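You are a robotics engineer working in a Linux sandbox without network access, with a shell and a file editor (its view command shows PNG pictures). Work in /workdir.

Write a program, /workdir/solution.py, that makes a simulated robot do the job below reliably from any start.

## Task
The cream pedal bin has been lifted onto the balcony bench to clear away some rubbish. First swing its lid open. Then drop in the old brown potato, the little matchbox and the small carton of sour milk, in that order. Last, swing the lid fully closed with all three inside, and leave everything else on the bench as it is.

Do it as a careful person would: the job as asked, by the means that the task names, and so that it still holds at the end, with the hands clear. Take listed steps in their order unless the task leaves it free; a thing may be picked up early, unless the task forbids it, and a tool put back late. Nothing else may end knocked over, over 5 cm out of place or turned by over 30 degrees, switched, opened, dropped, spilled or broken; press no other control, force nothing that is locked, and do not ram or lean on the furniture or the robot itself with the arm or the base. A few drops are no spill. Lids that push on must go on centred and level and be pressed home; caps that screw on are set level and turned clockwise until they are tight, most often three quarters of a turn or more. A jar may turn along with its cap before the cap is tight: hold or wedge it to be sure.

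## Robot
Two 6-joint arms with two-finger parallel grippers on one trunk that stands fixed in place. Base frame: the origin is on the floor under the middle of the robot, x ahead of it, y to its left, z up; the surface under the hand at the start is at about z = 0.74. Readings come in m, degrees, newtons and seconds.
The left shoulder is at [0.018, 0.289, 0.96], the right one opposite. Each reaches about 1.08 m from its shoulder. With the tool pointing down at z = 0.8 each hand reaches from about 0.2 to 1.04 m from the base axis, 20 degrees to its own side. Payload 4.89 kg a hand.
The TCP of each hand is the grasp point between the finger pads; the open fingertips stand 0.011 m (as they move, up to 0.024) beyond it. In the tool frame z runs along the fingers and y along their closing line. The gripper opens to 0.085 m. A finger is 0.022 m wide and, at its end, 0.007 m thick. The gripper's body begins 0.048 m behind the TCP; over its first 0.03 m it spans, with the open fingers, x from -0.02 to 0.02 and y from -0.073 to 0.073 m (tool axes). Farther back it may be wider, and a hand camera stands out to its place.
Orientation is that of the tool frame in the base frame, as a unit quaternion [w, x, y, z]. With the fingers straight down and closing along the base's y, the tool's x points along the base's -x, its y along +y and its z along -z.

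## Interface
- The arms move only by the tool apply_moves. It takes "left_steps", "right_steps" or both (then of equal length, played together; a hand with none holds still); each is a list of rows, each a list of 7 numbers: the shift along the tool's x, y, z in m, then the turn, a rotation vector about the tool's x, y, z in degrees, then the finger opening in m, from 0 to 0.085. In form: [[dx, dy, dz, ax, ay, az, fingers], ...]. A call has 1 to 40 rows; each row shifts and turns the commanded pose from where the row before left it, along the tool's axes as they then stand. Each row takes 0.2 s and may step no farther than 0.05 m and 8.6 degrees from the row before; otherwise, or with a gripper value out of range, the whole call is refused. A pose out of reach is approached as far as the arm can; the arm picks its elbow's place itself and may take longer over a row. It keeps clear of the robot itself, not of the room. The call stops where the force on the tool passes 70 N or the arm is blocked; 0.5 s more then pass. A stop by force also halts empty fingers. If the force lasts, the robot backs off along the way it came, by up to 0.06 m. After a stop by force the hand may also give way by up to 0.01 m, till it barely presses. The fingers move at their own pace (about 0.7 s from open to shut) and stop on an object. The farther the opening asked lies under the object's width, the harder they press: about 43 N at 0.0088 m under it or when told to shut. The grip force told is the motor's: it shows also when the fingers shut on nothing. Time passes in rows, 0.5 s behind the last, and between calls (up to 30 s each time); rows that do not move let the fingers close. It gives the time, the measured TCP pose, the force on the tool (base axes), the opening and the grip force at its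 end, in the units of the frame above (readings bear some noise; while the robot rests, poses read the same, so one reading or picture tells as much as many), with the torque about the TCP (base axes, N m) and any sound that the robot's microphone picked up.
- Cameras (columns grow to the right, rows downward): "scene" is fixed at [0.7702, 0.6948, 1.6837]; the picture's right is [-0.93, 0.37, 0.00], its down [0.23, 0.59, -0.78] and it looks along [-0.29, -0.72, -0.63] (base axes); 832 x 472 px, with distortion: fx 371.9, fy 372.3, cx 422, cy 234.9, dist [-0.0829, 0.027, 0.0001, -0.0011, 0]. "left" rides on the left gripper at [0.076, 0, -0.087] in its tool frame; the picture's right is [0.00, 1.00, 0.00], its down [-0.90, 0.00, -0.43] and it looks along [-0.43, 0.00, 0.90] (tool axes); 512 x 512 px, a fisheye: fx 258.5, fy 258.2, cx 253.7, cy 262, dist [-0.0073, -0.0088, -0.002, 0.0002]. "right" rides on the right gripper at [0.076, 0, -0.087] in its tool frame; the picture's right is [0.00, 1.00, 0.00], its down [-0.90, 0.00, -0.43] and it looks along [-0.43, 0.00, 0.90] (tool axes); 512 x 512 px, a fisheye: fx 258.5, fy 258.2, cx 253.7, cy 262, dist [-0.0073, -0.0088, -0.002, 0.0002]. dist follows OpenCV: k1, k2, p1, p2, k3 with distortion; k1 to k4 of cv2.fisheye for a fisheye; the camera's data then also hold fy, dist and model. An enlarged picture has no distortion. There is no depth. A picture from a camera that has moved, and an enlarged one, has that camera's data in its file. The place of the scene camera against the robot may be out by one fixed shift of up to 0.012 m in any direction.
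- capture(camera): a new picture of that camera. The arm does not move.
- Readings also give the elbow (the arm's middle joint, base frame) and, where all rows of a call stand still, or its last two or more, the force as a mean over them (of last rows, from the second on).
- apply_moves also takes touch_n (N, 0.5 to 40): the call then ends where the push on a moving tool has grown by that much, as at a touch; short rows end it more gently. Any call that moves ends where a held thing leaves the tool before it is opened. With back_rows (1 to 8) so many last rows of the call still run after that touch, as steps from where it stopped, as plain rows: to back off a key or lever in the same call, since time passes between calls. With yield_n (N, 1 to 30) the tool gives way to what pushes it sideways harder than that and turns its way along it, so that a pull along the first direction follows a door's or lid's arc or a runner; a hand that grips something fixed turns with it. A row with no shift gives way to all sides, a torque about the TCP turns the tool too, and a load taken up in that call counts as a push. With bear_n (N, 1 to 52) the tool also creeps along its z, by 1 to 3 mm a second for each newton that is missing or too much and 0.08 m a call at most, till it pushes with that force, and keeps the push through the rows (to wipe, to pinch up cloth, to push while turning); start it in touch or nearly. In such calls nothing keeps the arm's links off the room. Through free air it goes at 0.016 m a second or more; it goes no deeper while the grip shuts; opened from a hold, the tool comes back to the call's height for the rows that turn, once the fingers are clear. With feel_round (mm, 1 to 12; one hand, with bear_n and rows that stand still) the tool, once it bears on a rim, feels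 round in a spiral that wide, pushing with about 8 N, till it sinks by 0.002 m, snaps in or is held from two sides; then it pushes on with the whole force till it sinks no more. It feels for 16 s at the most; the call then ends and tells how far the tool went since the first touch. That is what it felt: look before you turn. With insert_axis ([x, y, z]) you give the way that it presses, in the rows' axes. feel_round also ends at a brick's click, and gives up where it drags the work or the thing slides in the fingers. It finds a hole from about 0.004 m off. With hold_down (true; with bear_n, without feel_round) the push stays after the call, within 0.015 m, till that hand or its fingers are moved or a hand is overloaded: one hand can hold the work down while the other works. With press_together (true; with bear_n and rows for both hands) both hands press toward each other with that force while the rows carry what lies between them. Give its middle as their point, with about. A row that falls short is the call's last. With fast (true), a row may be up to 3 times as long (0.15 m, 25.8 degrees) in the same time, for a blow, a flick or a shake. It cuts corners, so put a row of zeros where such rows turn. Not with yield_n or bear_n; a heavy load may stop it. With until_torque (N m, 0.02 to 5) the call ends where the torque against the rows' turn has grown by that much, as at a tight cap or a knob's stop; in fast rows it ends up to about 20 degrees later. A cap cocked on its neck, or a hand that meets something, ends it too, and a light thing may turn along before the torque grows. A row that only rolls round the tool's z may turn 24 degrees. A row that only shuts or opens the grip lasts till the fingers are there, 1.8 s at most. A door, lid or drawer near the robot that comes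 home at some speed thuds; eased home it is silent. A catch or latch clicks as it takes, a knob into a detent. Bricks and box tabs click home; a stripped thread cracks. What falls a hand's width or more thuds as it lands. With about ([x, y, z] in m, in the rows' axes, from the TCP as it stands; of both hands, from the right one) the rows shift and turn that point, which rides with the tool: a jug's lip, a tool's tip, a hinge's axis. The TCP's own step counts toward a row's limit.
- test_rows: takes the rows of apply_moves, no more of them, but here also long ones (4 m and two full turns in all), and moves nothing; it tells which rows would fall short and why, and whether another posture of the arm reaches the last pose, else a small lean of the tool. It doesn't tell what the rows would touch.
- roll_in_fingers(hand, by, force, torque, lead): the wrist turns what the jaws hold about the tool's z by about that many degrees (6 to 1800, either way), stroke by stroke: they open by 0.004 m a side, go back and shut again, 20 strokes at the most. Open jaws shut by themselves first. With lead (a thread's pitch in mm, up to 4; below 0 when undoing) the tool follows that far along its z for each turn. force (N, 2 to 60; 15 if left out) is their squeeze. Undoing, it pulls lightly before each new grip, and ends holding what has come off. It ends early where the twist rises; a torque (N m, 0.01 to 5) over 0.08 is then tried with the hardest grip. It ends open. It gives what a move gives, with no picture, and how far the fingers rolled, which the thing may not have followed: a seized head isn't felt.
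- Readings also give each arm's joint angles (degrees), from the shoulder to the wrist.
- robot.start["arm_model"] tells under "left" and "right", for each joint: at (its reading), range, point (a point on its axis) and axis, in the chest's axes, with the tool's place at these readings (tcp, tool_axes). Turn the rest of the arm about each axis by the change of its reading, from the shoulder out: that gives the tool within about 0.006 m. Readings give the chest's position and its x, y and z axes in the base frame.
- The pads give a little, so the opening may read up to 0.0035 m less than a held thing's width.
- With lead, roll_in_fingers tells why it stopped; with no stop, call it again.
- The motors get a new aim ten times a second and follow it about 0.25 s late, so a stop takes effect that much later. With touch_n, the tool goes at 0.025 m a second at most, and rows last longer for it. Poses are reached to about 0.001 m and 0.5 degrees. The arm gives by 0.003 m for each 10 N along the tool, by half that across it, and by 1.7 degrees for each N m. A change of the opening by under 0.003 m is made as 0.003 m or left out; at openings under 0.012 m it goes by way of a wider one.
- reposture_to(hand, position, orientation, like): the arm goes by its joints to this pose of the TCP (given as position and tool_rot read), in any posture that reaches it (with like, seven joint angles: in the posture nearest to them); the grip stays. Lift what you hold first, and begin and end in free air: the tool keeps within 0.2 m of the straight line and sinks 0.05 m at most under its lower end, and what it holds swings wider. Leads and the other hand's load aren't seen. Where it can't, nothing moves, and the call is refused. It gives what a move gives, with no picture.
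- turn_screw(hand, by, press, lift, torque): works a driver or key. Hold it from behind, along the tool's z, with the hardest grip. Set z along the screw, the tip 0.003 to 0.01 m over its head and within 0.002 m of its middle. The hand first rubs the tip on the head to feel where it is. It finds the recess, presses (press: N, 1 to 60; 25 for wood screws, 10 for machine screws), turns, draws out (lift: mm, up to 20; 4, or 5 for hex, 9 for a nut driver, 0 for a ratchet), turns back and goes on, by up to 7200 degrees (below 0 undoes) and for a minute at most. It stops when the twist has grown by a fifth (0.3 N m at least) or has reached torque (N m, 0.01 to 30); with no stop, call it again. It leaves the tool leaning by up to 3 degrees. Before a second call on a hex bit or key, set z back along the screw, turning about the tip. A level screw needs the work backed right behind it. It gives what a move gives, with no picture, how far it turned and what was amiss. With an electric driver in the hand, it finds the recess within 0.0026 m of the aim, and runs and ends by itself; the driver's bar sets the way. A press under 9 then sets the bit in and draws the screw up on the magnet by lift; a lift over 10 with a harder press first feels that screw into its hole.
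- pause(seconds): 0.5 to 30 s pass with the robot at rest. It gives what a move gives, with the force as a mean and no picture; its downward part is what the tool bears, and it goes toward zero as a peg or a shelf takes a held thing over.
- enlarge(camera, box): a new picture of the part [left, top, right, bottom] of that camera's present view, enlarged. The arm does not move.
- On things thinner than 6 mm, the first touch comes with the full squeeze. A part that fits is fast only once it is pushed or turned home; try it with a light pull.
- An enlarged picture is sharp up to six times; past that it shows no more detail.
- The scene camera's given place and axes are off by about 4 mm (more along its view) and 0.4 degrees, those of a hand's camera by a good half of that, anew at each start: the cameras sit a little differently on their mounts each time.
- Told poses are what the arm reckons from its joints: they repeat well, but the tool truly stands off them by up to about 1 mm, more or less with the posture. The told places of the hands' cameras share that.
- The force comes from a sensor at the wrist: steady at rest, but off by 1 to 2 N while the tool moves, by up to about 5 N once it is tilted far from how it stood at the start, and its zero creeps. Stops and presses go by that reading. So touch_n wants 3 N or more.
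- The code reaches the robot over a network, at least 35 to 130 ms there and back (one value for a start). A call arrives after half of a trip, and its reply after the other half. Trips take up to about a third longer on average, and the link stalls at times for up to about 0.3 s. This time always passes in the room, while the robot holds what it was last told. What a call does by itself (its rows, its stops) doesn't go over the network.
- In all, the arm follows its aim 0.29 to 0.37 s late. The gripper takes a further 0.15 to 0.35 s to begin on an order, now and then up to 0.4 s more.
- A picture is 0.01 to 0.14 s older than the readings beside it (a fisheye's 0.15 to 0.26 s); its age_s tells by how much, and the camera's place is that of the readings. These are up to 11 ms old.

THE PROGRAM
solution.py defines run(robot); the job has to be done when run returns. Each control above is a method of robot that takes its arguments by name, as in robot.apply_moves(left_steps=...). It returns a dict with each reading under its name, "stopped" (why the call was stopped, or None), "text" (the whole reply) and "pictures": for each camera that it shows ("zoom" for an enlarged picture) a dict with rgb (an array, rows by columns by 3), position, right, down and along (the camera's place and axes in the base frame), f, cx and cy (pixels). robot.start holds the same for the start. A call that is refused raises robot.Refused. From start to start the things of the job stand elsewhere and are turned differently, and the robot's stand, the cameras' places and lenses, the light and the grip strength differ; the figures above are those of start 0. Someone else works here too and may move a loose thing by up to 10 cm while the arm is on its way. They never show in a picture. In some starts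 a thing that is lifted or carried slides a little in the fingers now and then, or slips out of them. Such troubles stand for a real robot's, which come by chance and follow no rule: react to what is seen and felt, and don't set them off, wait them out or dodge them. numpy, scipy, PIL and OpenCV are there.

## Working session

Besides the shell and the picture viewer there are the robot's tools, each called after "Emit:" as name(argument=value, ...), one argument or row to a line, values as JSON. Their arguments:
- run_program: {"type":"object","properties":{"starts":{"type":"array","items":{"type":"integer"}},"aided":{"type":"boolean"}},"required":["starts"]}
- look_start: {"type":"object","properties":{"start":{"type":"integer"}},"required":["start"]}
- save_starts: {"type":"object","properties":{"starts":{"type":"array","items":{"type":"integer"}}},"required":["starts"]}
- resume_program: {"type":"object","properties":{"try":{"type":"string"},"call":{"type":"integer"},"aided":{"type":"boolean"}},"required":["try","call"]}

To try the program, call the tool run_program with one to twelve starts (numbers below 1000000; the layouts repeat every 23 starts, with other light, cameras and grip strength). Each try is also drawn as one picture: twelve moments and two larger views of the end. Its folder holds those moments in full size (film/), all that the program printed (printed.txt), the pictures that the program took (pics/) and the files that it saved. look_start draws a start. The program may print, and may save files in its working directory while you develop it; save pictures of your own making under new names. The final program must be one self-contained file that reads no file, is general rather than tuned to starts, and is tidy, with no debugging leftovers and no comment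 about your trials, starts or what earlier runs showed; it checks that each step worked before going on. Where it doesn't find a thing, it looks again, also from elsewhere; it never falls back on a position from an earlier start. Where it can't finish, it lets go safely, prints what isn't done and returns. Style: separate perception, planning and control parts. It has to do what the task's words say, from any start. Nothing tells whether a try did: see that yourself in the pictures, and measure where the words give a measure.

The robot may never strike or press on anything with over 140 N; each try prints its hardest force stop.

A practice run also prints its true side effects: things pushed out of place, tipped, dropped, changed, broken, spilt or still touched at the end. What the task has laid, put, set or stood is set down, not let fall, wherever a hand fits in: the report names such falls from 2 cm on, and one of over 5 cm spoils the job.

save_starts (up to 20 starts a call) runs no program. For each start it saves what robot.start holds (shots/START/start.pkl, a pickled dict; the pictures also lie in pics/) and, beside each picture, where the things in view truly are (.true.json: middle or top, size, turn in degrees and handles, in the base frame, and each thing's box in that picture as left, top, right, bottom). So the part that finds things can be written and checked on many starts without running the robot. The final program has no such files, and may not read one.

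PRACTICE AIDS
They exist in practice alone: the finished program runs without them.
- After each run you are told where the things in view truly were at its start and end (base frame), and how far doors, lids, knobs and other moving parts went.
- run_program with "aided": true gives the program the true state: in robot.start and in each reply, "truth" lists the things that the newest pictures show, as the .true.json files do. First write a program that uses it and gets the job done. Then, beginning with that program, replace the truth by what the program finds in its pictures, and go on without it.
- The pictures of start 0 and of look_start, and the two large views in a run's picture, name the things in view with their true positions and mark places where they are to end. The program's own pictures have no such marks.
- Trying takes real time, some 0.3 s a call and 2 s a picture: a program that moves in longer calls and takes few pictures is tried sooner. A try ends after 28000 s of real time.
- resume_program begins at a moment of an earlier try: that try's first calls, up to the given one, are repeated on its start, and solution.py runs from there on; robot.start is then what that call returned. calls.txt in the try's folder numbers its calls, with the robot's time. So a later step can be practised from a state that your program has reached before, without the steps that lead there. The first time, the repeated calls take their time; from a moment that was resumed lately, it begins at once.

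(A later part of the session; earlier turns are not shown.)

```bash
cd /workdir && cat src/p2_plan.py
```

```text
# ======================================================================================
# Planning: kinematics, clearances, routes, grasps and the lid's swing
# ======================================================================================

class Kinematics:
    """Closed-form model of one arm, elbow up. The left arm mirrors the right one."""

    UPPER, FORE, SIDE, WRIST, TOOL = 0.425, 0.392, 0.134, 0.100, 0.242
    LOW = np.array([-120.0, -60.0, 12.0, -58.0, 14.0, -168.0])
    HIGH = np.array([120.0, 100.0, 155.0, 265.0, 166.0, 168.0])

    def __init__(self, side, start):
        self.mirror = np.array([1.0, 1.0 if side == "right" else -1.0, 1.0])
        base = np.add(start["chest position"], start["arm_model"][side]["point"][0])
        self.shoulder = base * self.mirror

    def _flip(self, rot):
        return rot * self.mirror[:, None] * self.mirror[None, :]

    def joints(self, position, rot):
        """Joint angles (..., 6) for TCP poses; past the limits or NaN where a pose is out of reach."""
        rot = self._flip(np.asarray(rot))
        z = rot[..., 2]
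        w = np.asarray(position) * self.mirror - self.TOOL * z - self.shoulder
        z, x = np.broadcast_to(z, w.shape), np.broadcast_to(rot[..., 0], w.shape)
        with np.errstate(invalid="ignore", divide="ignore"):
            pan = np.arctan2(w[..., 1], w[..., 0]) - np.arcsin(self.SIDE / np.hypot(w[..., 0], w[..., 1]))
            ahead = heading(np.degrees(pan))
            swivel = np.arccos(np.clip(np.sum(z * np.cross(Z, ahead), -1), -1, 1))
            pitch = np.arctan2(-np.sum(z * ahead, -1), -z[..., 2])
            link = ahead * np.cos(pitch)[..., None] - Z * np.sin(pitch)[..., None]
            roll = np.arctan2(np.sum(x * np.cross(link, z), -1), -np.sum(x * link, -1))
            w = w - self.WRIST * link
            out, up = np.sum(w * ahead, -1), w[..., 2]
            stretch = (out ** 2 + up ** 2 - self.UPPER ** 2 - self.FORE ** 2) / (2 * self.UPPER * self.FORE)
            bend = np.arccos(np.clip(stretch, -1, 1))
            lean = np.arctan2(out, up) - np.arctan2(self.FORE * np.sin(bend), self.UPPER + self.FORE * np.cos(bend))
        return np.degrees(np.stack([pan, lean, bend, lean + bend - pitch, swivel, roll], -1))

    def slack(self, q):
        """Degrees left to the nearest joint limit; negative where there is no such posture."""
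        return np.nan_to_num(np.minimum(q - self.LOW, self.HIGH - q).min(-1), nan=-1.0)

    def _chain(self, q):
        _, lean, bend, wrist, swivel, roll = np.moveaxis(np.radians(q)[..., None], -2, 0)
        ahead = heading(q[..., 0])
        side = np.cross(Z, ahead)
        elbow = self.shoulder + self.UPPER * (np.sin(lean) * ahead + np.cos(lean) * Z)
        fore = elbow + self.FORE * (np.sin(lean + bend) * ahead + np.cos(lean + bend) * Z)
        pitch = lean + bend - wrist
        link = np.cos(pitch) * ahead - np.sin(pitch) * Z
        z = np.cos(swivel) * side - np.sin(swivel) * (np.sin(pitch) * ahead + np.cos(pitch) * Z)
        x = np.sin(roll) * np.cross(link, z) - np.cos(roll) * link
        centre = fore + self.SIDE * side + self.WRIST * link
        return side, elbow, fore, link, centre, np.stack([x, np.cross(z, x), z], -1)

    def pose(self, q):
        *_, centre, rot = self._chain(q)
        return (centre + self.TOOL * rot[..., 2]) * self.mirror, self._flip(rot)

    def links(self, q):
        """Spheres (centres, radii) round the upper arm, the forearm and the wrist."""
        side, elbow, fore, link, centre, rot = self._chain(q)
        shoulder = np.broadcast_to(self.shoulder, elbow.shape)

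        def spheres(*capsules):
            centres = [a + (b - a) * t for a, b, _, n in capsules for t in np.linspace(0, 1, n)]
            radii = [r for _, _, r, n in capsules for _ in range(n)]
            return np.stack(centres, -2) * self.mirror, np.array(radii)

        return (spheres((shoulder - 0.10 * Z, shoulder + 0.02 * Z, 0.07, 2),
                        (shoulder + 0.15 * side, elbow + 0.15 * side, 0.062, 8),
                        (elbow + 0.02 * side, elbow + 0.09 * side, 0.062, 2)),
                spheres((elbow + 0.007 * side, fore + 0.007 * side, 0.048, 10)),
                spheres((fore - 0.02 * side, fore + 0.09 * side, 0.046, 3),
                        (centre - 0.12 * link, centre - 0.04 * link, 0.046, 3),
                        (centre - 0.02 * rot[..., 2], centre + 0.09 * rot[..., 2], 0.045, 4)))


def fingertip_reach(opening):
    """How far the fingertips stand beyond the TCP at an opening."""
    return 0.024 - 0.013 * (opening / JAWS_OPEN) ** 2.4


def finger_spheres(opening):
    """Rows x, y, z, radius in the tool frame, round the two pads."""
    tip, half = fingertip_reach(opening), opening / 2
    return np.array([(x, s * (half + r), z, r) for s in (-1, 1) for x in (-0.006, 0.006)
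                     for z, r in ((tip - 0.005, 0.005), (tip - 0.016, 0.006), (tip - 0.029, 0.008))])


def gripper_spheres(opening):
    """Rows x, y, z, radius in the tool frame, round linkage, body, camera and back box."""
    half = opening / 2
    linkage = [(0, s * y, z, r) for s in (-1, 1)
               for y, z, r in ((half + 0.012, -0.032, 0.017), (0.028 + 0.65 * half, -0.056, 0.021),
                               (0.040 + 0.33 * half, -0.080, 0.022))]
    return np.array(linkage + [(0, 0, -0.070, 0.028), (0, 0, -0.105, 0.042), (0, 0, -0.135, 0.042),
                               (0.082, 0, -0.102, 0.024), (0.055, 0, -0.117, 0.014),
                               (-0.042, 0, -0.095, 0.022), (-0.042, 0, -0.118, 0.022)])


def placed(spheres, position, rot):
    return position[..., None, :] + spheres[:, :3] @ np.swapaxes(rot, -1, -2), spheres[:, 3]


def joined(*groups):
    return np.concatenate([g[0] for g in groups], -2), np.concatenate([g[1] for g in groups])


def sphere_gap(a, b):
    """Least gap between two groups of spheres."""
    (p, p_radii), (q, q_radii) = ((np.float32(centres), np.float32(radii)) for centres, radii in (a, b))
    square = np.sum(p ** 2, -1)[..., :, None] + np.sum(q ** 2, -1)[..., None, :] - 2 * p @ np.swapaxes(q, -1, -2)
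    return ((np.sqrt(np.abs(square)) - q_radii).min(-1) - p_radii).min(-1)


def solid_distance(*overshoots):
    """Signed distance to a solid, from how far a point lies past each of its faces."""
    outside = np.sqrt(sum(np.maximum(over, 0) ** 2 for over in overshoots))
    return outside + np.minimum(reduce(np.maximum, overshoots), 0)


def bin_distance(pedal_bin, points, lid_angle=None):
    """Distance from points (..., n, 3) to the bin's wall, pedal, hinge, lid and tab."""
    front = heading(pedal_bin.facing)
    u, v, h = np.moveaxis((points - pedal_bin.foot) @ np.stack([front, np.cross(Z, front), Z], -1), -1, 0)
    r, rim = np.hypot(u, v), RIM_Z - BENCH_Z
    a, b, c = np.moveaxis((points - pedal_bin.hinge) @ pedal_bin.lid_axes(lid_angle), -1, 0)
    lid_r = np.hypot(a - LID_RADIUS, b)
    return np.minimum.reduce([
        solid_distance(np.maximum(r - BIN_RADIUS, BIN_INNER_RADIUS - r), h - rim),
        solid_distance(np.abs(u - 0.15) - 0.03, np.abs(v) - 0.045, h - 0.05),
        solid_distance(np.abs(u + 0.128) - 0.01, np.abs(v) - 0.04, np.abs(h - rim) - 0.02),
        np.maximum(solid_distance(lid_r - LID_RADIUS, np.maximum(-c - 0.004, c - LID_HEIGHT)),
                   (lid_r - LID_RADIUS + c - 0.008) / np.sqrt(2)),
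        solid_distance(np.abs(a - LID_RADIUS - TAB_REACH + 0.015) - 0.015, np.abs(b) - TAB_HALF_WIDTH,
                       np.abs(c - TAB_ABOVE_HINGE) - 0.003)])


def room_distance(edge, points):
    """Distance to the wall, the window, the laundry pole, what hangs from it, and the robot's own mast."""
    x, y, z = np.moveaxis(points, -1, 0)
    return np.minimum.reduce([
        solid_distance(edge + WALL_BEHIND_EDGE - x, z - SILL_Z),
        edge + WINDOW_BEHIND_EDGE - x,
        np.hypot(x - edge - POLE_BEHIND_EDGE, z - POLE_Z) - 0.03,
        solid_distance(HANGER_FROM_Y - y, np.abs(x - edge - POLE_BEHIND_EDGE) - 0.2, HANGER_Z - z),
        solid_distance(np.hypot(x + 0.08, y) - 0.06, z - 1.5),
        np.linalg.norm(points - (-0.05, 0.0, 1.53), axis=-1) - 0.14,
        1.85 - z])


@dataclass
class Planner:
    """Clearances and routes for one arm, as the world stands now."""
    arm: Kinematics
    edge: float                 # x of the bench's front edge
    bin: Bin
    clutter: object             # function: points -> distance to the things on the bench
    other_arm: tuple            # spheres
    opening: float = JAWS_OPEN
    load: np.ndarray = None     # spheres of what the hand holds, in the tool frame

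    def clearance(self, q, lid_angle=None, fingers_touch=None):
        """Least gap (m) at postures q. `fingers_touch` ("lid", "bench") exempts the pads from that."""
        usable = self.arm.slack(q) >= 0
        lid_angle = np.broadcast_to(self.bin.lid if lid_angle is None else lid_angle, usable.shape)[usable]
        q, gaps = q[usable], np.full(usable.shape, -1.0)
        gaps[usable] = np.concatenate([[]] + [self._gaps(q[i:i + 150], lid_angle[i:i + 150], fingers_touch)
                                              for i in range(0, len(q), 150)])
        return gaps

    def _gaps(self, q, lid_angle, fingers_touch):
        position, rot = self.arm.pose(q)
        upper, fore, wrist = self.arm.links(q)
        tips = finger_spheres(self.opening)
        tips = tips if self.load is None else np.vstack([tips, self.load])
        hand = placed(np.vstack([gripper_spheres(self.opening), tips]), position, rot)
        points, radii = whole = joined((upper[0][:, 3:], upper[1][3:]), fore, wrist, hand)
        pads = np.arange(len(radii)) >= len(radii) - len(tips)

        def least(distance, exempt=""):
            return np.where(pads & (exempt == fingers_touch), 1.0, distance - radii).min(-1)

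        x, y, z = np.moveaxis(points, -1, 0)
        plate = solid_distance(x - 0.17, np.abs(y) - 0.6, z - 0.81)
        return np.minimum.reduce([
            least(np.minimum(room_distance(self.edge, points), plate)), least(self.clutter(points)),
            least(z - BENCH_Z, "bench"), least(bin_distance(self.bin, points, lid_angle), "lid"),
            sphere_gap(whole, self.other_arm) - 0.03, sphere_gap(joined(wrist, hand), upper) - 0.01,
            sphere_gap(hand, fore) + 0.01])

    def path_clearance(self, q, enough, **options):
        """Least gap so far along paths (n, steps, 6); a path is given up once it has less than `enough`."""
        gaps, so_far = np.empty(q.shape[:2]), np.ones(len(q))
        for step in range(q.shape[1]):
            alive = so_far > enough
            so_far[alive] = np.minimum(so_far[alive], self.clearance(q[alive, step], **options))
            gaps[:, step] = so_far
        return gaps

    @staticmethod
    def effort(q_a, q_b):
        """Roughly how far (m) the arm's parts travel between postures."""
        return np.linalg.norm(np.radians(q_a - q_b) * (0.7, 0.7, 0.5, 0.3, 0.3, 0.1), axis=-1)

    def _keeps_off_floor(self, q):
        """What the hand holds is carried over the bench."""
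        if self.load is None:
            return np.ones(q.shape[:-1], bool)
        return self.arm.pose(q)[0][..., 0] > self.edge + 0.02

    def _waypoints(self, q_start, q_goal, count, rng):
        """Random postures whose tool turns and stands about as at the route's two ends."""
        ends, rots = self.arm.pose(np.array([q_start, q_goal]))
        share = rng.random((count, 1))
        position = ends[0] * (1 - share) + ends[1] * share + rng.normal(0, 0.13, (count, 3)) + 0.05 * Z
        near_end = rng.random(count) < 0.3
        position[near_end] = (ends[rng.integers(2, size=count)] + rng.normal(0, 0.06, (count, 3)))[near_end]
        rot = self.arm.pose(q_start * (1 - share) + q_goal * share)[1]
        return self.arm.joints(position, Rotation.from_rotvec(rng.normal(0, 0.2, (count, 3))).as_matrix() @ rot)

    def route(self, q_start, q_goal):
        """Postures from start to goal, joined by straight lines in joint space; None if none is found."""
        rng = np.random.default_rng(0)
        ends = np.array([q_start, q_goal])
        end_gaps = self.clearance(ends)
        for margin, count in ((0.04, 250), (0.025, 500), (0.012, 1200)):
            def is_free(a, b):
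                q = np.linspace(a, b, 2 + int(self.effort(a, b) / 0.012))
                away = self.effort(q[:, None], ends)
                needed = np.minimum(margin, (end_gaps - 0.003 + 0.1 * away).min(1))
                return np.all((self.clearance(q) >= needed) & (self._keeps_off_floor(q) | (away.min(1) < 0.08)))

            if is_free(q_start, q_goal):
                return ends
            nodes = self._waypoints(q_start, q_goal, count, rng)
            nodes = nodes[self.clearance(nodes) >= margin]
            nodes = np.vstack([ends, nodes[self._keeps_off_floor(nodes)]])
            path = self._search(nodes, is_free)
            if path is not None:
                return nodes[path]
        return None

    def _search(self, nodes, is_free, budget=500):
        """A* from node 0 to node 1; an edge is checked only when it is about to be used."""
        cost = self.effort(nodes[:, None], nodes[None]) + 0.05
        queue, paths = [(0.0, 0.0, 0, None)], {}
        while queue and budget > 0:
            _, so_far, node, parent = heapq.heappop(queue)
            if node in paths:
                continue
            if parent is not None:
                budget -= 1
                if not is_free(nodes[parent], nodes[node]):
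                    continue
            paths[node] = paths.get(parent, []) + [node]
            if node == 1:
                return paths[node]
            for other in {1, *np.argsort(cost[node])[1:16]} - paths.keys():
                total = so_far + cost[node, other]
                heapq.heappush(queue, (total + 1.5 * cost[other, 1], total, other, node))
        return None


CAMERA_ON_TOOL = np.array([0.076, 0.0, -0.087])


def plan_views(planner, eye, target, camera_yaw=180.0, count=1200):
    """(cost, posture), best first, that put the hand's camera near `eye` with `target` in clear view."""
    rng = np.random.default_rng(1)
    spread = rng.choice([0.0, 0.02, 0.05, 0.10], (count, 1))
    shift = rng.normal(0, 1, (count, 3)) * spread
    sight = unit(target - eye - shift)
    along = unit(sight + rng.normal(0, 1, (count, 3)) * (0.05 + 1.5 * spread))
    yaw = rng.normal(0, 1, count) * rng.choice([10, 60], count)
    rot = tool_axes(along, heading(camera_yaw + yaw))
    q = planner.arm.joints(eye + shift - rot @ CAMERA_ON_TOOL, rot)
    cost = np.linalg.norm(shift, axis=1) + 0.2 * np.linalg.norm(along - sight, axis=1) + 0.0005 * np.abs(yaw)
    usable = (planner.clearance(q) > 0.03) & (planner.arm.slack(q) > 4) & (np.sum(along * sight, 1) > 0.93)
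    return [(cost[i], q[i]) for i in np.argsort(cost) if usable[i]]


GRASP_STANDOFF = 0.11           # the hand takes its last look from this far back


@dataclass
class Grasp:
    position: np.ndarray
    rot: np.ndarray
    width: float                # of the item between the pads
    opening: float              # of the jaws on the way in

    @property
    def standoff(self):
        return self.position - GRASP_STANDOFF * self.rot[:, 2]

    def load(self, item):
        """Spheres round the held item, in the tool frame."""
        counts = np.ceil(np.array(item.size) / 0.03).astype(int)
        cell = np.array(item.size) / counts
        centres = item.centre + ((np.argwhere(np.ones(counts)) + 0.5 - counts / 2) * cell) @ turn(Z, item.yaw).T
        return np.c_[(centres - self.position) @ self.rot, np.full(len(centres), np.linalg.norm(cell) / 2)]


def fingertip_depths(rot, opening):
    """How far the lowest corner of either fingertip lies under the TCP: the higher finger, the lower one."""
    middle = fingertip_reach(opening) * -rot[..., 2, 2] + 0.011 * np.abs(rot[..., 2, 0])
    return middle - opening / 2 * np.abs(rot[..., 2, 1]), middle + (opening / 2 + 0.007) * np.abs(rot[..., 2, 1])


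def plan_grasps(planner, item, q_now):
    """Usable grasps as (merit, grasp), the best first."""
    if item.kind.rounded:
        skews, leans = (0, -12, 12, -25, 25, -40, 40), (0, -10, 10, -20, 20)
    else:
        skews, leans = (0, 90), (0, -4, 4, -8, 8, -12, 12, -18, 18)
    tilt, lean, flip = (a.ravel() for a in np.meshgrid(np.arange(-45, 46, 7.5), leans, (-1, 1)))
    found = []
    for skew, play in itertools.product(skews, (0.030, 0.018)):
        across = heading(item.yaw + skew + 90)
        width = np.ptp(item.outline @ across)
        opening = min(width + play, JAWS_OPEN)
        if opening < width + 0.011:
            continue
        rot = (Rotation.from_rotvec(np.outer(tilt, across), degrees=True).as_matrix()
               @ tool_axes(-Z, flip[:, None] * np.cross(across, Z))
               @ Rotation.from_rotvec(np.outer(lean, X), degrees=True).as_matrix())
        higher_tip, lower_tip = fingertip_depths(rot, width)
        height = np.maximum(max(item.size[2] / 2, item.size[2] - 0.028),
                            np.maximum(lower_tip, fingertip_depths(rot, opening)[1]) + 0.003)
        position = item.centre + (BENCH_Z + height - item.centre[2])[:, None] * Z
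        position -= ((height - item.size[2] / 2).clip(0, 0.03) * (item.size[2] < 0.03))[:, None] * rot[..., 2] * (1, 1, 0)
        way_in = position[:, None] - np.linspace(0, GRASP_STANDOFF, 7)[:, None] * rot[:, None, :, 2]
        q = planner.arm.joints(way_in, rot[:, None])
        gap = replace(planner, opening=opening).path_clearance(q, 0.002, fingers_touch="bench")[:, -1]
        slack = planner.arm.slack(q).min(1)
        merit = (np.minimum(gap, 0.015) + 0.0005 * np.minimum(slack, 12) + 0.4 * (opening - width)
                 - 0.00015 * np.abs(tilt) - 0.0006 * np.abs(lean) - 0.004 * planner.effort(q[:, -1], q_now)
                 - (0.0003 * abs(skew) if item.kind.rounded else 0.15 * (width - min(item.size[:2]))))
        pads_on_item = height - higher_tip < item.size[2] - 0.005
        found += [(merit[i], Grasp(position[i], rot[i], width, opening))
                  for i in np.flatnonzero((gap > 0.002) & (slack > 2) & pads_on_item)]
    return sorted(found, key=lambda entry: -entry[0])


def plan_set_downs(planner, grasp, item, toward, count=800):
    """(merit, grasp, item), the best first: the same grasp and rest, moved to free wood near `toward`."""
    rng = np.random.default_rng(3)
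    centre = np.c_[planner.edge + rng.uniform(0.08, 0.45, count), rng.uniform(-0.6, 0.6, count), np.full(count, item.centre[2])]
    yaw = rng.uniform(-180, 180, count)
    turned = Rotation.from_rotvec(np.outer(yaw, Z), degrees=True).as_matrix()
    position, rot = centre + turned @ (grasp.position - item.centre), turned @ grasp.rot
    way_in = position[:, None] - np.linspace(0, GRASP_STANDOFF, 4)[:, None] * rot[:, None, :, 2]
    q = planner.arm.joints(way_in, rot[:, None])
    gap = replace(planner, opening=grasp.opening).path_clearance(q, 0.01, fingers_touch="bench")[:, -1]
    room = np.minimum(planner.clutter(centre), bin_distance(planner.bin, centre))
    merit = np.minimum(room, 0.1) - 0.2 * np.linalg.norm(centre - toward, axis=1)
    usable = (gap > 0.01) & (planner.arm.slack(q).min(1) > 3)
    return [(merit[i], replace(grasp, position=position[i], rot=rot[i]), replace(item, centre=centre[i], yaw=item.yaw + yaw[i]))
            for i in np.argsort(-merit) if usable[i]]


@dataclass
class Drop:
    """A straight way from above the bin down to where the hand lets go."""
    entry: np.ndarray
    release: np.ndarray
    rot: np.ndarray


def plan_drops(planner, q_now, count=1500):
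    """Usable drops as (merit, drop), the best first: deep in the bin, upright and with room to spare."""
    rng = np.random.default_rng(2)
    slant = rng.normal(0, 1, (count, 3)) * rng.choice([0.0, 0.1, 0.3, 0.7], (count, 1)) * (1, 1, 0)
    rot = tool_axes(slant - Z, heading(rng.uniform(0, 360, count)))
    descent = slant * rng.choice([1.0, 0.5], (count, 1)) - Z
    centres, radii = placed(planner.load, np.zeros((count, 3)), rot)
    hang = (radii - centres[..., 2]).max(1)
    scatter = rng.normal(0, 1, (count, 3)) * rng.choice([0.004, 0.02], (count, 1)) * (1, 1, 0)
    mouth = planner.bin.foot + (RIM_Z - BENCH_Z) * Z - 0.018 * rot[..., 0] * (1, 1, 0) + scatter
    above = np.linspace(hang + 0.04, -0.17, 14, axis=1)
    way = mouth[:, None] - above[..., None] * descent[:, None]
    q = planner.arm.joints(way, rot[:, None])
    gap = planner.path_clearance(q, 0.012)
    slack = np.minimum.accumulate(planner.arm.slack(q), axis=1)
    inside = (above < hang[:, None] - 0.04) & (np.linalg.norm((way - planner.bin.foot)[..., :2], axis=-1) < 0.07)
    merit = (4 * np.minimum(gap, 0.024) - 0.3 * above + 0.001 * np.minimum(slack, 12)
             - (0.03 * np.linalg.norm(slant, axis=1) + 0.01 * planner.effort(q[:, 0], q_now))[:, None])
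    merit = np.where(inside & (gap > 0.012) & (slack > 3), merit, -np.inf)
    return sorted(((merit[i, k], Drop(way[i, 0], way[i, k], rot[i]))
                   for i, k in enumerate(merit.argmax(1)) if np.isfinite(merit[i, k])), key=lambda entry: -entry[0])


FORK_STANDOFF = 0.05            # the jaws slide on and off the tab over this distance
FORK_SPREAD = 0.024             # and are opened by this much more while they do


def fork_poses(pedal_bin, lid_angle, yaw, tilt, flip, back=0.0):
    """TCP poses with the tab between the fingers (all arguments broadcast).

    The fingers point at the tab from `yaw` degrees beside the lid's middle line and `tilt` degrees
    above its plane, `back` short of their place; `flip` (+1, -1) chooses the camera's side.
    """
    lid_angle, yaw, tilt, back = np.broadcast_arrays(np.asarray(lid_angle, float), yaw, np.radians(tilt), back)
    level = heading(yaw)
    along = -level * np.cos(tilt)[..., None] - Z * np.sin(tilt)[..., None]
    overlap = 0.012
    clear_of_rim = 2 * LID_RADIUS + 0.005 + overlap * np.abs(level[..., :1]) + 0.011 * np.abs(level[..., 1:2])
    on_tab = clear_of_rim * X + 0.017 * level[..., 1:2] * Y + TAB_ABOVE_HINGE * Z
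    tcp = on_tab - along * (fingertip_reach(0.03) - overlap + back)[..., None]
    axes = pedal_bin.lid_axes(lid_angle)
    return pedal_bin.hinge + (axes @ tcp[..., None])[..., 0], axes @ tool_axes(along, flip * np.cross(Z, level))


@dataclass
class Swing:
    """A way to lead the lid by its tab, which lies loosely between the two fingers."""
    shut: np.ndarray            # the fork's yaw and tilt with the lid shut
    open: np.ndarray            # and with the lid open
    flip: int

    @property
    def gap(self):
        """The opening that cages the tab without gripping it."""
        return 0.020 + 0.032 * np.tan(np.radians(max(abs(self.shut[1]), abs(self.open[1]))))

    def poses(self, pedal_bin, lid_angle, back=0.0):
        share = np.asarray(lid_angle, float)[..., None] / LID_OPEN
        yaw, tilt = np.moveaxis(self.shut * (1 - share) + self.open * share, -1, 0)
        return fork_poses(pedal_bin, lid_angle, yaw, tilt, self.flip, back)

    def angle_at(self, pedal_bin, position):
        """The lid's angle at which the swing comes nearest to that place of the TCP."""
        angles = np.linspace(0, LID_OPEN, 200)
        return angles[np.argmin(np.linalg.norm(self.poses(pedal_bin, angles)[0] - position, axis=1))]


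def plan_swings(planner):
    """Usable swings as (merit, swing), the roomiest first."""
    planner = replace(planner, opening=0.055)
    slants = np.array([(yaw, tilt) for yaw in range(-100, 101, 10) for tilt in range(-40, 41, 10)
                       if abs(np.sin(np.radians(tilt)) * np.cos(np.radians(yaw))) < 0.27], float)

    def merit(q, lid_angle):
        gap = planner.clearance(q, lid_angle=lid_angle, fingers_touch="lid").min(-1)
        return np.where(gap > 0.004, np.minimum(gap, 0.025) + 0.0005 * np.minimum(planner.arm.slack(q).min(-1), 15), -1)

    def best_slants(lid_angle, flip, allowed):
        poses = fork_poses(planner.bin, lid_angle, allowed[:, :1], allowed[:, 1:], flip, np.linspace(0, FORK_STANDOFF, 3))
        value = merit(planner.arm.joints(*poses), lid_angle) - 0.00015 * np.abs(allowed[:, 1])
        return [(value[i], allowed[i]) for i in np.argsort(-value)[:40] if value[i] > -0.5]

    found = []
    arc = np.linspace(0, LID_OPEN, 11)
    for flip in (-1, 1):
        pairs = itertools.product(best_slants(0.0, flip, slants[slants[:, 1] >= 0]), best_slants(LID_OPEN, flip, slants))
        options = [(min(a, b) + 0.2 * max(a, b) - 0.00008 * np.abs(shut - opened).sum(), Swing(shut, opened, flip))
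                   for (a, shut), (b, opened) in pairs if abs(shut[0] - opened[0]) <= 70]
        options = sorted(options, key=lambda entry: -entry[0])[:400]
        if options:
            q = planner.arm.joints(*map(np.array, zip(*(swing.poses(planner.bin, arc) for _, swing in options))))
            smooth = np.nan_to_num(np.abs(np.diff(q, axis=1)).max((1, 2)), nan=360) < 30
            found += [(ends + between, swing) for (ends, swing), between, is_smooth
                      in zip(options, merit(q, arc), smooth) if between > 0 and is_smooth]
    return sorted(found, key=lambda entry: -entry[0])


def swing_angles(start, goal):
    """The lid's angle row by row: eased at both ends, and crawling where the lid comes home."""
    share = (1 - np.cos(np.linspace(0, np.pi, 41)[1:])) / 2
    if goal > 0 or start < 6:
        return start + (goal - start) * share
    return np.r_[start + (6 - start) * share, np.linspace(6, 0, 41)[1:]]
```

```bash
cd /workdir && cat src/p3_hand.py src/dbg.py
```

```text
# ======================================================================================
# Control: moving the hands
# ======================================================================================

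def check(stopped):
    if stopped:
        raise Trouble(stopped)


class Link:
    """The robot together with its latest readings."""

    def __init__(self, robot):
        self.robot = robot
        self.readings = robot.start

    def call(self, control, **arguments):
        try:
            reply = getattr(self.robot, control)(**arguments)
        except self.robot.Refused as refusal:
            raise Trouble(f"{control} was refused ({refusal})") from refusal
        if "left_position" in reply:
            self.readings = reply
        return reply


class Hand:
    """Turns poses in the base frame into rows for one arm."""

    def __init__(self, link, side):
        self.link, self.side = link, side
        self.arm = Kinematics(side, link.robot.start)
        self.parked = self.arm.joints(np.array([0.36, 0.62 if side == "left" else -0.62, 1.25]), tool_axes(-Z, -X))
        self.opening = JAWS_OPEN
        self.load = None

    def reading(self, name):
        return self.link.readings[f"{self.side}_{name}"]

    @property
    def pose(self):
        w, *xyz = self.reading("tool_rot")
        return np.array(self.reading("position")), Rotation.from_quat([*xyz, w]).as_matrix()

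    @property
    def joints(self):
        return self.arm.joints(*self.pose)

    @property
    def spheres(self):
        return self.spheres_at(self.joints)

    def spheres_at(self, q):
        hand = [gripper_spheres(self.opening), finger_spheres(self.opening)] + ([] if self.load is None else [self.load])
        return joined(*self.arm.links(q), placed(np.vstack(hand), *self.arm.pose(q)))

    def follow(self, positions, rots, **options):
        """Pass through the poses, one row each. Returns why the hand stopped early, or None."""
        position, rot = self.pose
        rows = []
        for next_position, next_rot in zip(positions, rots):
            twist = Rotation.from_matrix(rot.T @ next_rot).as_rotvec(degrees=True)
            shift = next_position - position
            parts = int(max(np.linalg.norm(shift) / 0.048, np.linalg.norm(twist) / 8.4)) + 1
            for _ in range(parts):
                rows.append([*map(float, rot.T @ shift / parts), *map(float, twist / parts), float(self.opening)])
                rot = rot @ Rotation.from_rotvec(twist / parts, degrees=True).as_matrix()
            position = next_position
        for chunk in np.array_split(np.array(rows), -(-len(rows) // 40)):
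            stopped = self.link.call("apply_moves", **{f"{self.side}_steps": chunk.tolist()}, **options)["stopped"]
            if self.load is not None and not self.holding:
                self.load = None
                return "it slipped out of the fingers"
            if stopped:
                return stopped
        if np.linalg.norm(self.pose[0] - position) > 0.008 or angle_between(self.pose[1], rot) > 3:
            return "the hand fell short of its aim"
        return None

    @staticmethod
    def eased(length):
        """Shares of a move, one a row, that start and end gently; `length` counts full-speed rows."""
        speeds = np.r_[0.3, 0.65, np.ones(max(0, int(np.ceil(length - 1.9)))), 0.65, 0.3]
        return np.cumsum(speeds) / speeds.sum()

    def straight(self, position, rot=None, step=0.03, **options):
        start, start_rot = self.pose
        twist = Rotation.from_matrix(start_rot.T @ (start_rot if rot is None else rot)).as_rotvec()
        share = self.eased(max(np.linalg.norm(position - start) / step, np.degrees(np.linalg.norm(twist)) / 6))[:, None]
        rots = start_rot @ Rotation.from_rotvec(share * twist).as_matrix()
        return self.follow(start + share * (position - start), rots, **options)

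    def along(self, route):
        """Follow a route of postures."""
        step = 0.045 if self.load is None else 0.035
        postures = []
        for a, b in zip(route, route[1:]):
            positions, rots = self.arm.pose(np.linspace(a, b, 11))
            length = 10 * max(np.linalg.norm(np.diff(positions, axis=0), axis=1).max() / step,
                              angle_between(rots[1:], rots[:-1]).max() / 8, np.abs(b - a).max() / 100)
            postures.append(a + self.eased(length)[:, None] * (b - a))
        return self.follow(*self.arm.pose(np.vstack(postures)))

    def set_jaws(self, opening):
        self.opening = opening
        self.link.call("apply_moves", **{f"{self.side}_steps": [[0.0] * 6 + [float(opening)]] * 2})

    @property
    def holding(self):
        return self.reading("grasp_force") > 5 and self.reading("width") > max(self.opening + 0.001, 0.008)

    def grip(self, width, squeeze):
        """Shut on a thing of about that width, no harder than needed. Tells whether it is held."""
        self.set_jaws(width - squeeze)
        while not self.holding and self.opening > width - 0.018:
            self.set_jaws(max(self.opening - max(squeeze, 0.004), 0.0))
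        return self.holding

    def let_go(self, opening):
        self.load = None
        self.set_jaws(opening)

    def picture(self):
        return self.link.call("capture", camera=self.side)["pictures"][self.side]


# ---- development logging (not part of the final program)
import time, pickle, traceback
_T = {}
_N = {'potato': 'potato', 'matchbox': 'matches box', 'milk carton': 'milk box'}
_L = open('log.txt', 'w', buffering=1)
_print = print
def _log(*a): _print(*a, file=_L)
def print(*a): _print(*a); _log('>>', *a)
def _f(v): return np.round(np.asarray(v, float), 3).tolist()
_call = Link.call
def _logged(self, control, **a):
    r = _call(self, control, **a)
    self.n = getattr(self, 'n', 0) + 1
    for t in r.get('truth') or []:
        o = _T.get(t['name'])
        if o and t['name'] in (*_N.values(), 'pedal bin') and max(o['centre'][2], t['centre'][2]) < (0.93 if t['name'] == 'pedal bin' else 0.8) and np.linalg.norm(np.subtract(o['centre'], t['centre'])) > 0.006:
            _log('   #%d MOVED' % self.n, t['name'], o['centre'], o.get('yaw'), '->', t['centre'], t.get('yaw'), t.get('tilt'), 'tcp', _f(self.readings['left_position']), _f(self.readings['right_position']))
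        _T[t['name']] = t
    if control == 'capture': self.pic = r['pictures'][a['camera']]
    heard = [l for l in r['text'].split('\n') if 'heard' in l.lower() or 'sound' in l.lower()]
    if r.get('stopped') or heard: _log('   #%d' % self.n, (r.get('stopped') or '')[:90], heard, r.get('left_position'), r.get('right_position'))
    return r
Link.call = _logged; Link.n = 0
def _wrap(cls, name, show):
    fn = getattr(cls, name)
    def w(self, *a, **k):
        r = fn(self, *a, **k); show(self, r, *a); return r
    setattr(cls, name, w)
def _item_err(it):
    if it is None: return None
    t = _T.get(_N[it.kind.name])
    e = (np.round(1e3 * (it.centre - t['centre'])).tolist(), round((it.yaw - t['yaw'] + 90) % 180 - 90)) if t else ''
    return _f(it.centre), round(float(it.yaw)), 'm%.2f' % it.match, e
_find = find_item
def find_item(*a, least=FAIR_MATCH, **k):
    r = _find(*a, least=0, **k); _log('  find', a[0].name, len(a[1]), _item_err(r), '' if r and r.match > least else 'REJECTED'); return r if r and r.match > least else None
_fit = fit_bin
def fit_bin(*a):
    r = _fit(*a); b, l = _T.get('pedal bin'), _T.get('pedal bin lid')
    _log('bin', len(a[0]), r and _f([r.x, r.y, r.facing, r.lid]), r and b and ('err', np.round([1e3 * (r.x - b['centre'][0]), 1e3 * (r.y - b['centre'][1]), (r.facing - b['yaw'] + 270) % 360 - 180, r.lid - l['now']], 1).tolist()))
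    return r
_added = something_added
def something_added(b, a):
    r = _added(b, a); _log('  added', r, ndimage.binary_opening((a > 1.8) & (a > 1.4 * ndimage.maximum_filter(b, 5)), np.ones((3, 3))).sum()); return r
def _go(j, r, *a):
    if r is None: _log('  #%d NO WAY' % j.link.n)
    elif r.plan is not None:
        p = r.plan
        _log('  #%d' % j.link.n, type(p).__name__, r.hand.side, 'merit %.3f' % r.merit, ('tilt %.0f w %.3f o %.3f' % (np.degrees(np.arccos(-p.rot[2, 2])), p.width, p.opening)) if isinstance(p, Grasp) else _f(p.release) if isinstance(p, Drop) else p if isinstance(p, Swing) else '')
_wrap(Station, 'go', _go)
_wrap(Hand, 'grip', lambda h, r, *a: _log('  #%d grip' % h.link.n, r, 'ask %.4f' % h.opening, h.reading('width'), h.reading('grasp_force')))
_letgo = Hand.let_go
def _lg(h, o):
    _log('  #%d release' % h.link.n, h.reading('width'), h.reading('grasp_force'), h.reading('ft_force')); _letgo(h, o)
Hand.let_go = _lg
_view = Station.view
def _saved(self, hand):
    v = _view(self, hand)
    import sys
    pickle.dump((self.link.pic, joined(*(e.spheres for e in self.hands)), tuple(vars(self.bin).values()), self.edge, dict(_T)), open('view_%03d_%s.pkl' % (self.link.n, sys._getframe(2 if sys._getframe(1).f_code.co_name == 'look' else 1).f_code.co_name), 'wb'))
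    return v
Station.view = _saved
_run = run
def run(robot):
    for t in robot.start.get('truth') or []: _T[t['name']] = t
    t0 = time.process_time()
    try: _run(robot)
    except Exception: print(traceback.format_exc()[-700:])
    _log('cpu %.0f' % (time.process_time() - t0))
```

```bash
cd /workdir && cat src/p4_job.py
```

```text
# ======================================================================================
# Control: looking round and getting about
# ======================================================================================

SURVEY_SPOTS = {"right": ((0.02, -0.10), (0.44, -0.22), (0.36, -0.52), (0.02, -0.50)),
                "left": ((0.02, 0.55), (0.44, 0.44), (0.02, 0.18))}      # behind the bench's edge, y
EYE_Z = 1.33


@dataclass
class Option:
    """A posture that a hand could go to, and the plan that begins there."""
    merit: float
    hand: Hand
    planner: Planner
    posture: np.ndarray
    plan: object = None


class Station:
    """The two hands, and what they have seen of the bench."""

    def __init__(self, robot):
        self.link = Link(robot)
        self.hands = [Hand(self.link, side) for side in ("right", "left")]
        self.edge = 0.2                         # until they are seen: the bench as near as can be,
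        self.bin = Bin(3.0, 0.0, 0.0)           # the bin nowhere in reach,
        self.clutter = None                     # and tall things everywhere
        self.items = dict.fromkeys(RUBBISH)     # what is still to go into the bin, and where it was last seen
        self.contents = None

    def other(self, hand):
        return self.hands[hand is self.hands[0]]

    @property
    def carrier(self):
        return next((hand for hand in self.hands if hand.load is not None), None)

    def planner(self, hand, taken=(), shrink=0.0):
        """A planner for that hand, with the other one parked."""
        if self.clutter is None:
            def clutter(points):
                return solid_distance(points[..., 2] - 1.14, self.edge + 0.1 - points[..., 0])
        else:
            standing = [item for item in self.items.values() if item is not None and all(item is not t for t in taken)]
            clutter = self.clutter.distance_function(self.bin, standing, taken, shrink)
        other = self.other(hand)
        opening = JAWS_OPEN if hand.load is None else hand.reading("width")
        return Planner(hand.arm, self.edge, self.bin, clutter, other.spheres_at(other.parked), opening, hand.load)

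    def go(self, options):
        """Go to the best option that has a free way, after the other hand has made room. None if none has."""
        for option in sorted(options, key=lambda option: -option.merit)[:8]:
            hand = option.hand
            route = option.planner.route(hand.joints, option.posture)
            if route is not None:
                self.park(self.other(hand))
                if hand.load is None:
                    hand.opening = option.planner.opening
                check(hand.along(route))
                return option
        return None

    def park(self, hand):
        if Planner.effort(hand.joints, hand.parked) > 0.01:
            planner = replace(self.planner(hand), other_arm=self.other(hand).spheres, opening=hand.opening)
            route = planner.route(hand.joints, hand.parked)
            check(f"the {hand.side} hand has no free way back" if route is None else hand.along(route))

    def view(self, hand):
        view = View(hand.picture(), joined(*(each.spheres for each in self.hands)))
        if self.clutter is not None:
            self.clutter.carve(view)
        return view

    def look(self, eye, target, camera_yaw=180.0, hands=None):
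        """A list with a view of the target from near the eye; empty if no hand gets there."""
        options = []
        for hand in hands or ([self.carrier] if self.carrier else self.hands):
            planner = self.planner(hand)
            options += [Option(-cost - 0.01 * planner.effort(hand.joints, q), hand, planner, q)
                        for cost, q in plan_views(planner, np.array(eye), np.array(target), camera_yaw)[:3]]
        option = self.go(options)
        return [self.view(option.hand)] if option else []

    def get_bearings(self):
        """Find the bench and, roughly, the bin. Returns the views that it took."""
        spheres = joined(*(hand.spheres for hand in self.hands))
        views = [View(self.link.readings["pictures"][hand.side], spheres) for hand in self.hands]
        for hand in self.hands:
            if hand.arm.slack(hand.joints) < 8:                 # an arm that starts stretched out is bent first
                check(hand.straight(hand.pose[0] - 0.04 * Z, step=0.01))
        for y in (-0.3, 0.3, 0.0, None):
            edge = find_bench_edge(views)
            place = None if edge is None else spot_bin(views, edge)
            if place is not None:
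                self.edge, self.bin = edge, Bin(*place, 0.0)
                return views
            if y is not None:
                views += self.look((0.35, y, 1.42), (0.55, y, BENCH_Z))
        raise Trouble("the bench and the bin are not to be seen")

    def survey(self, views=()):
        """Look the whole bench over; map the clutter and find the rubbish that is left on it."""
        views = list(views)
        for hand in self.hands:
            for behind, y in SURVEY_SPOTS[hand.side]:
                views += self.look((self.edge + behind, y, EYE_Z), (self.edge + 0.5 * behind + 0.15, 0.85 * y, BENCH_Z),
                                   hands=[hand])
        self.clutter = Clutter(views, self.bin, self.edge)
        self.items = {kind: find_item(kind, views, self.bin, self.edge) for kind in self.items}
        return views

    def search(self, kind):
        """Survey the bench; where that doesn't show the item, look closely into its corners and round the bin."""
        self.survey()
        spots = [self.bin.foot + 0.24 * heading(angle) for angle in range(0, 360, 60)]
        spots += [np.array([self.edge + behind, y, BENCH_Z]) for behind in (0.12, 0.42) for y in (-0.7, -0.4, 0.45)]
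        for spot in sorted(spots, key=lambda spot: spot[1]):
            if self.items[kind] is not None:
                break
            views = self.look(spot + 0.36 * Z, spot)
            self.items[kind] = find_item(kind, views, self.bin, self.edge, least=SURE_MATCH) if views else None
        return self.items[kind]

    def measure_bin(self, side_views=()):
        """Fit the bin and its lid to two views from above, turned against each other so that errors cancel."""
        for turned in (0, 40, -40, 80):
            eye = self.bin.foot + (EYE_Z - BENCH_Z) * Z
            views = [view for yaw in (90, 270) for view in self.look(eye, eye - 0.25 * Z, yaw + turned)]
            found = fit_bin(views, side_views, self.bin)
            if found is None:
                continue
            was_beneath = np.linalg.norm(found.foot - self.bin.foot) < 0.04
            self.bin = found
            if was_beneath:
                return views
            side_views = ()
        raise Trouble("the bin is not to be seen clearly")

    def bin_has_moved(self, hand):
        self.view(hand)
        return False


# ======================================================================================
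# Control: the job, step by step
# ======================================================================================

class Job(Station):
    """Each step is checked, and tried again where it didn't work."""

    def __init__(self, robot):
        super().__init__(robot)
        self.hold = None                        # the grasp and the item of the latest pick

    def do(self, steps):
        """Work through the job, striking each step from the list once it is seen to be done."""
        self.measure_bin(self.survey(self.get_bearings()))
        self.set_lid(LID_OPEN)
        steps.pop(0)
        for kind in RUBBISH:
            self.throw_away(kind)
            del self.items[kind]
            steps.pop(0)
        self.set_lid(0.0)
        steps.pop(0)

    def stand_down(self):
        """Put down whatever is still held and take the hands clear."""
        try:
            self.settle()
            if self.carrier:
                self.set_down(self.carrier, self.hold[1].centre)
            for hand in sorted(self.hands, key=lambda hand: -Planner.effort(hand.joints, hand.parked)):
                self.park(hand)
        except Trouble as trouble:
            print(f"The hands could not be cleared: {trouble}.")

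    def settle(self):
        """Let things come to rest, and note whether a hand has lost its load."""
        self.link.call("pause", seconds=1.5)
        if self.carrier and not self.carrier.holding:
            self.carrier.load = None

    # ---- the lid

    def set_lid(self, goal):
        for attempt in range(5):
            try:
                self.swing_lid(goal, attempt)
            except Trouble as trouble:
                print(f"Lid: {trouble}.")
            self.settle()
            views = self.measure_bin()
            if abs(self.bin.lid - goal) < 9:
                self.contents = bin_contents(views, self.bin)
                return
        raise Trouble("the lid does not follow")

    def swing_lid(self, goal, attempt):
        """Slide the open jaws over the tab, lead the lid round its hinge, and draw them off again."""
        start, options = self.bin.lid, []
        for hand in self.hands:
            planner = self.planner(hand)
            options += [Option(merit, hand, replace(planner, opening=swing.gap + FORK_SPREAD),
                               hand.arm.joints(*swing.poses(self.bin, start, FORK_STANDOFF)), swing)
                        for merit, swing in plan_swings(planner)[:60:12]]
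        option = self.go(options)
        if option is None:
            raise Trouble("no hand can reach the tab")
        hand, swing = option.hand, option.plan
        if self.bin_has_moved(hand) and attempt < 2:
            raise Trouble("the bin is not where it was")
        try:
            check(hand.straight(*swing.poses(self.bin, start), step=0.005, touch_n=4))
            hand.set_jaws(swing.gap)
            stopped = hand.follow(*swing.poses(self.bin, swing_angles(start, goal)))
            if stopped:
                hand.follow(*swing.poses(self.bin, swing_angles(swing.angle_at(self.bin, hand.pose[0]), start)))
                raise Trouble(stopped)
            self.bin = replace(self.bin, lid=goal)
        finally:
            hand.set_jaws(swing.gap + FORK_SPREAD)
            hand.straight(*swing.poses(self.bin, self.bin.lid, FORK_STANDOFF), step=0.02)

    # ---- the rubbish

    def throw_away(self, kind):
        for attempt in range(8):
            hand = self.carrier or self.pick_up(kind)
            try:
                released = self.drop_in(hand, attempt)
            except Trouble as trouble:
                print(f"{kind.name.capitalize()}: {trouble}.")
                released = False
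            self.settle()
            if not self.carrier and self.is_in_bin(kind, released):
                return
        raise Trouble(f"the {kind.name} does not get into the bin")

    def is_in_bin(self, kind, released):
        """Whether the item that has left the hand is in the bin; in doubt, the bench is looked over for it."""
        if self.items[kind] is not None:
            return False
        contents = bin_contents(self.measure_bin(), self.bin)
        added = something_added(self.contents, contents)
        if not (released and added):
            self.survey()
            on_bench = self.items[kind] is not None and self.items[kind].match > SURE_MATCH
            if on_bench or not (released or added):
                return False
        self.contents = contents
        return True

    def grasp_options(self, item, failed):
        """Grasps from which the item can be brought into the bin; failing those, any that can move it."""
        direct, others = [], []
        for shrink in (0.0, 0.008):
            for hand in self.hands:
                planner = self.planner(hand, [item], shrink)
                grasps = [(merit - 0.01 * sum(angle_between(grasp.rot, rot) < 20 for rot in failed), grasp)
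                          for merit, grasp in plan_grasps(planner, item, hand.joints)]
                for merit, grasp in sorted(grasps, key=lambda entry: -entry[0])[:40:13]:
                    option = Option(merit, hand, replace(planner, opening=grasp.opening),
                                    hand.arm.joints(grasp.standoff, grasp.rot), grasp)
                    drops = plan_drops(replace(option.planner, load=grasp.load(item)), option.posture)
                    if drops:
                        direct.append(replace(option, merit=merit + 0.1 * drops[0][0]))
                        break
                    others.append(option)
            if direct:
                return direct + [replace(option, merit=option.merit - 1) for option in others]
        return others

    def pick_up(self, kind):
        """Take the item, after a close look at how it lies now. Returns the hand that holds it."""
        failed = []
        for _ in range(8):
            item = self.items[kind] or self.search(kind)
            if item is None:
                raise Trouble(f"the {kind.name} is not to be seen")
            option = self.go(self.grasp_options(item, failed))
            if option is None:
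                print(f"No hand gets at the {kind.name}.")
                self.items[kind] = None
                continue
            hand, grasp = option.hand, option.plan
            seen = self.items[kind] = find_item(kind, [self.view(hand)], self.bin, self.edge, least=SURE_MATCH)
            if seen is None or not seen.lies_like(item):
                continue
            try:
                self.take(hand, replace(grasp, position=grasp.position + seen.centre - item.centre), seen)
                return hand
            except Trouble as trouble:
                print(f"{kind.name.capitalize()}: {trouble}.")
                failed.append(grasp.rot)
        raise Trouble(f"the {kind.name} could not be picked up")

    def take(self, hand, grasp, item):
        try:
            check(hand.straight(grasp.standoff, grasp.rot))
            check(hand.straight(grasp.position, grasp.rot, step=0.005, touch_n=5))
            if not hand.grip(grasp.width, item.kind.squeeze):
                raise Trouble("the fingers missed it")
        except Trouble:
            hand.set_jaws(grasp.opening)
            hand.straight(grasp.standoff, grasp.rot, step=0.02)
            raise
        hand.load, self.hold, self.items[item.kind] = grasp.load(item), (grasp, item), None

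    def drop_in(self, hand, attempt):
        """Lift the item, lower it into the bin and let go. Tells whether it was let go there."""
        grasp, item = self.hold
        if hand.pose[0][2] < grasp.standoff[2] - 0.02:
            check(hand.straight(grasp.standoff, grasp.rot, step=0.02))
        planner = self.planner(hand, [item])
        opening = min(planner.opening + 0.025, JAWS_OPEN)
        option = self.go(Option(merit, hand, planner, hand.arm.joints(drop.entry, drop.rot), drop)
                         for merit, drop in plan_drops(replace(planner, opening=opening), hand.joints)[:40:5])
        if option is None:
            self.set_down(hand, np.array([self.edge + 0.15, 0.15 if hand.side == "right" else -0.15, BENCH_Z]))
            return False
        drop = option.plan
        if self.bin_has_moved(hand) and attempt < 2:
            self.measure_bin()
            raise Trouble("the bin is not where it was")
        try:
            check(hand.straight(drop.release, drop.rot, step=0.02))
            hand.let_go(opening)
        finally:
            hand.straight(drop.entry, drop.rot)
        return True

    def set_down(self, hand, toward):
        """Stand the held item on free wood near that place."""
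        grasp, item = self.hold
        planner = self.planner(hand, [item])
        option = self.go(Option(merit, hand, planner, hand.arm.joints(place.standoff, place.rot), (place, lying))
                         for merit, place, lying in plan_set_downs(planner, grasp, item, toward))
        if option is None:
            raise Trouble(f"there is no free place for the {item.kind.name}")
        place, lying = option.plan
        try:
            hand.straight(place.position - 0.003 * Z, place.rot, step=0.004, touch_n=4)
            if hand.holding:
                self.items[item.kind] = lying
            hand.let_go(place.opening)
        finally:
            hand.straight(place.standoff, place.rot, step=0.02)


def run(robot):
    steps = ["open the lid", *(f"drop in the {kind.name}" for kind in RUBBISH), "shut the lid"]
    job = Job(robot)
    try:
        job.do(steps)
    except Trouble as trouble:
        print(f"Giving up: {trouble}.")
    job.stand_down()
    print(f"Not done: {', '.join(steps)}." if steps else "Done: all three are in the bin and its lid is shut.")
```

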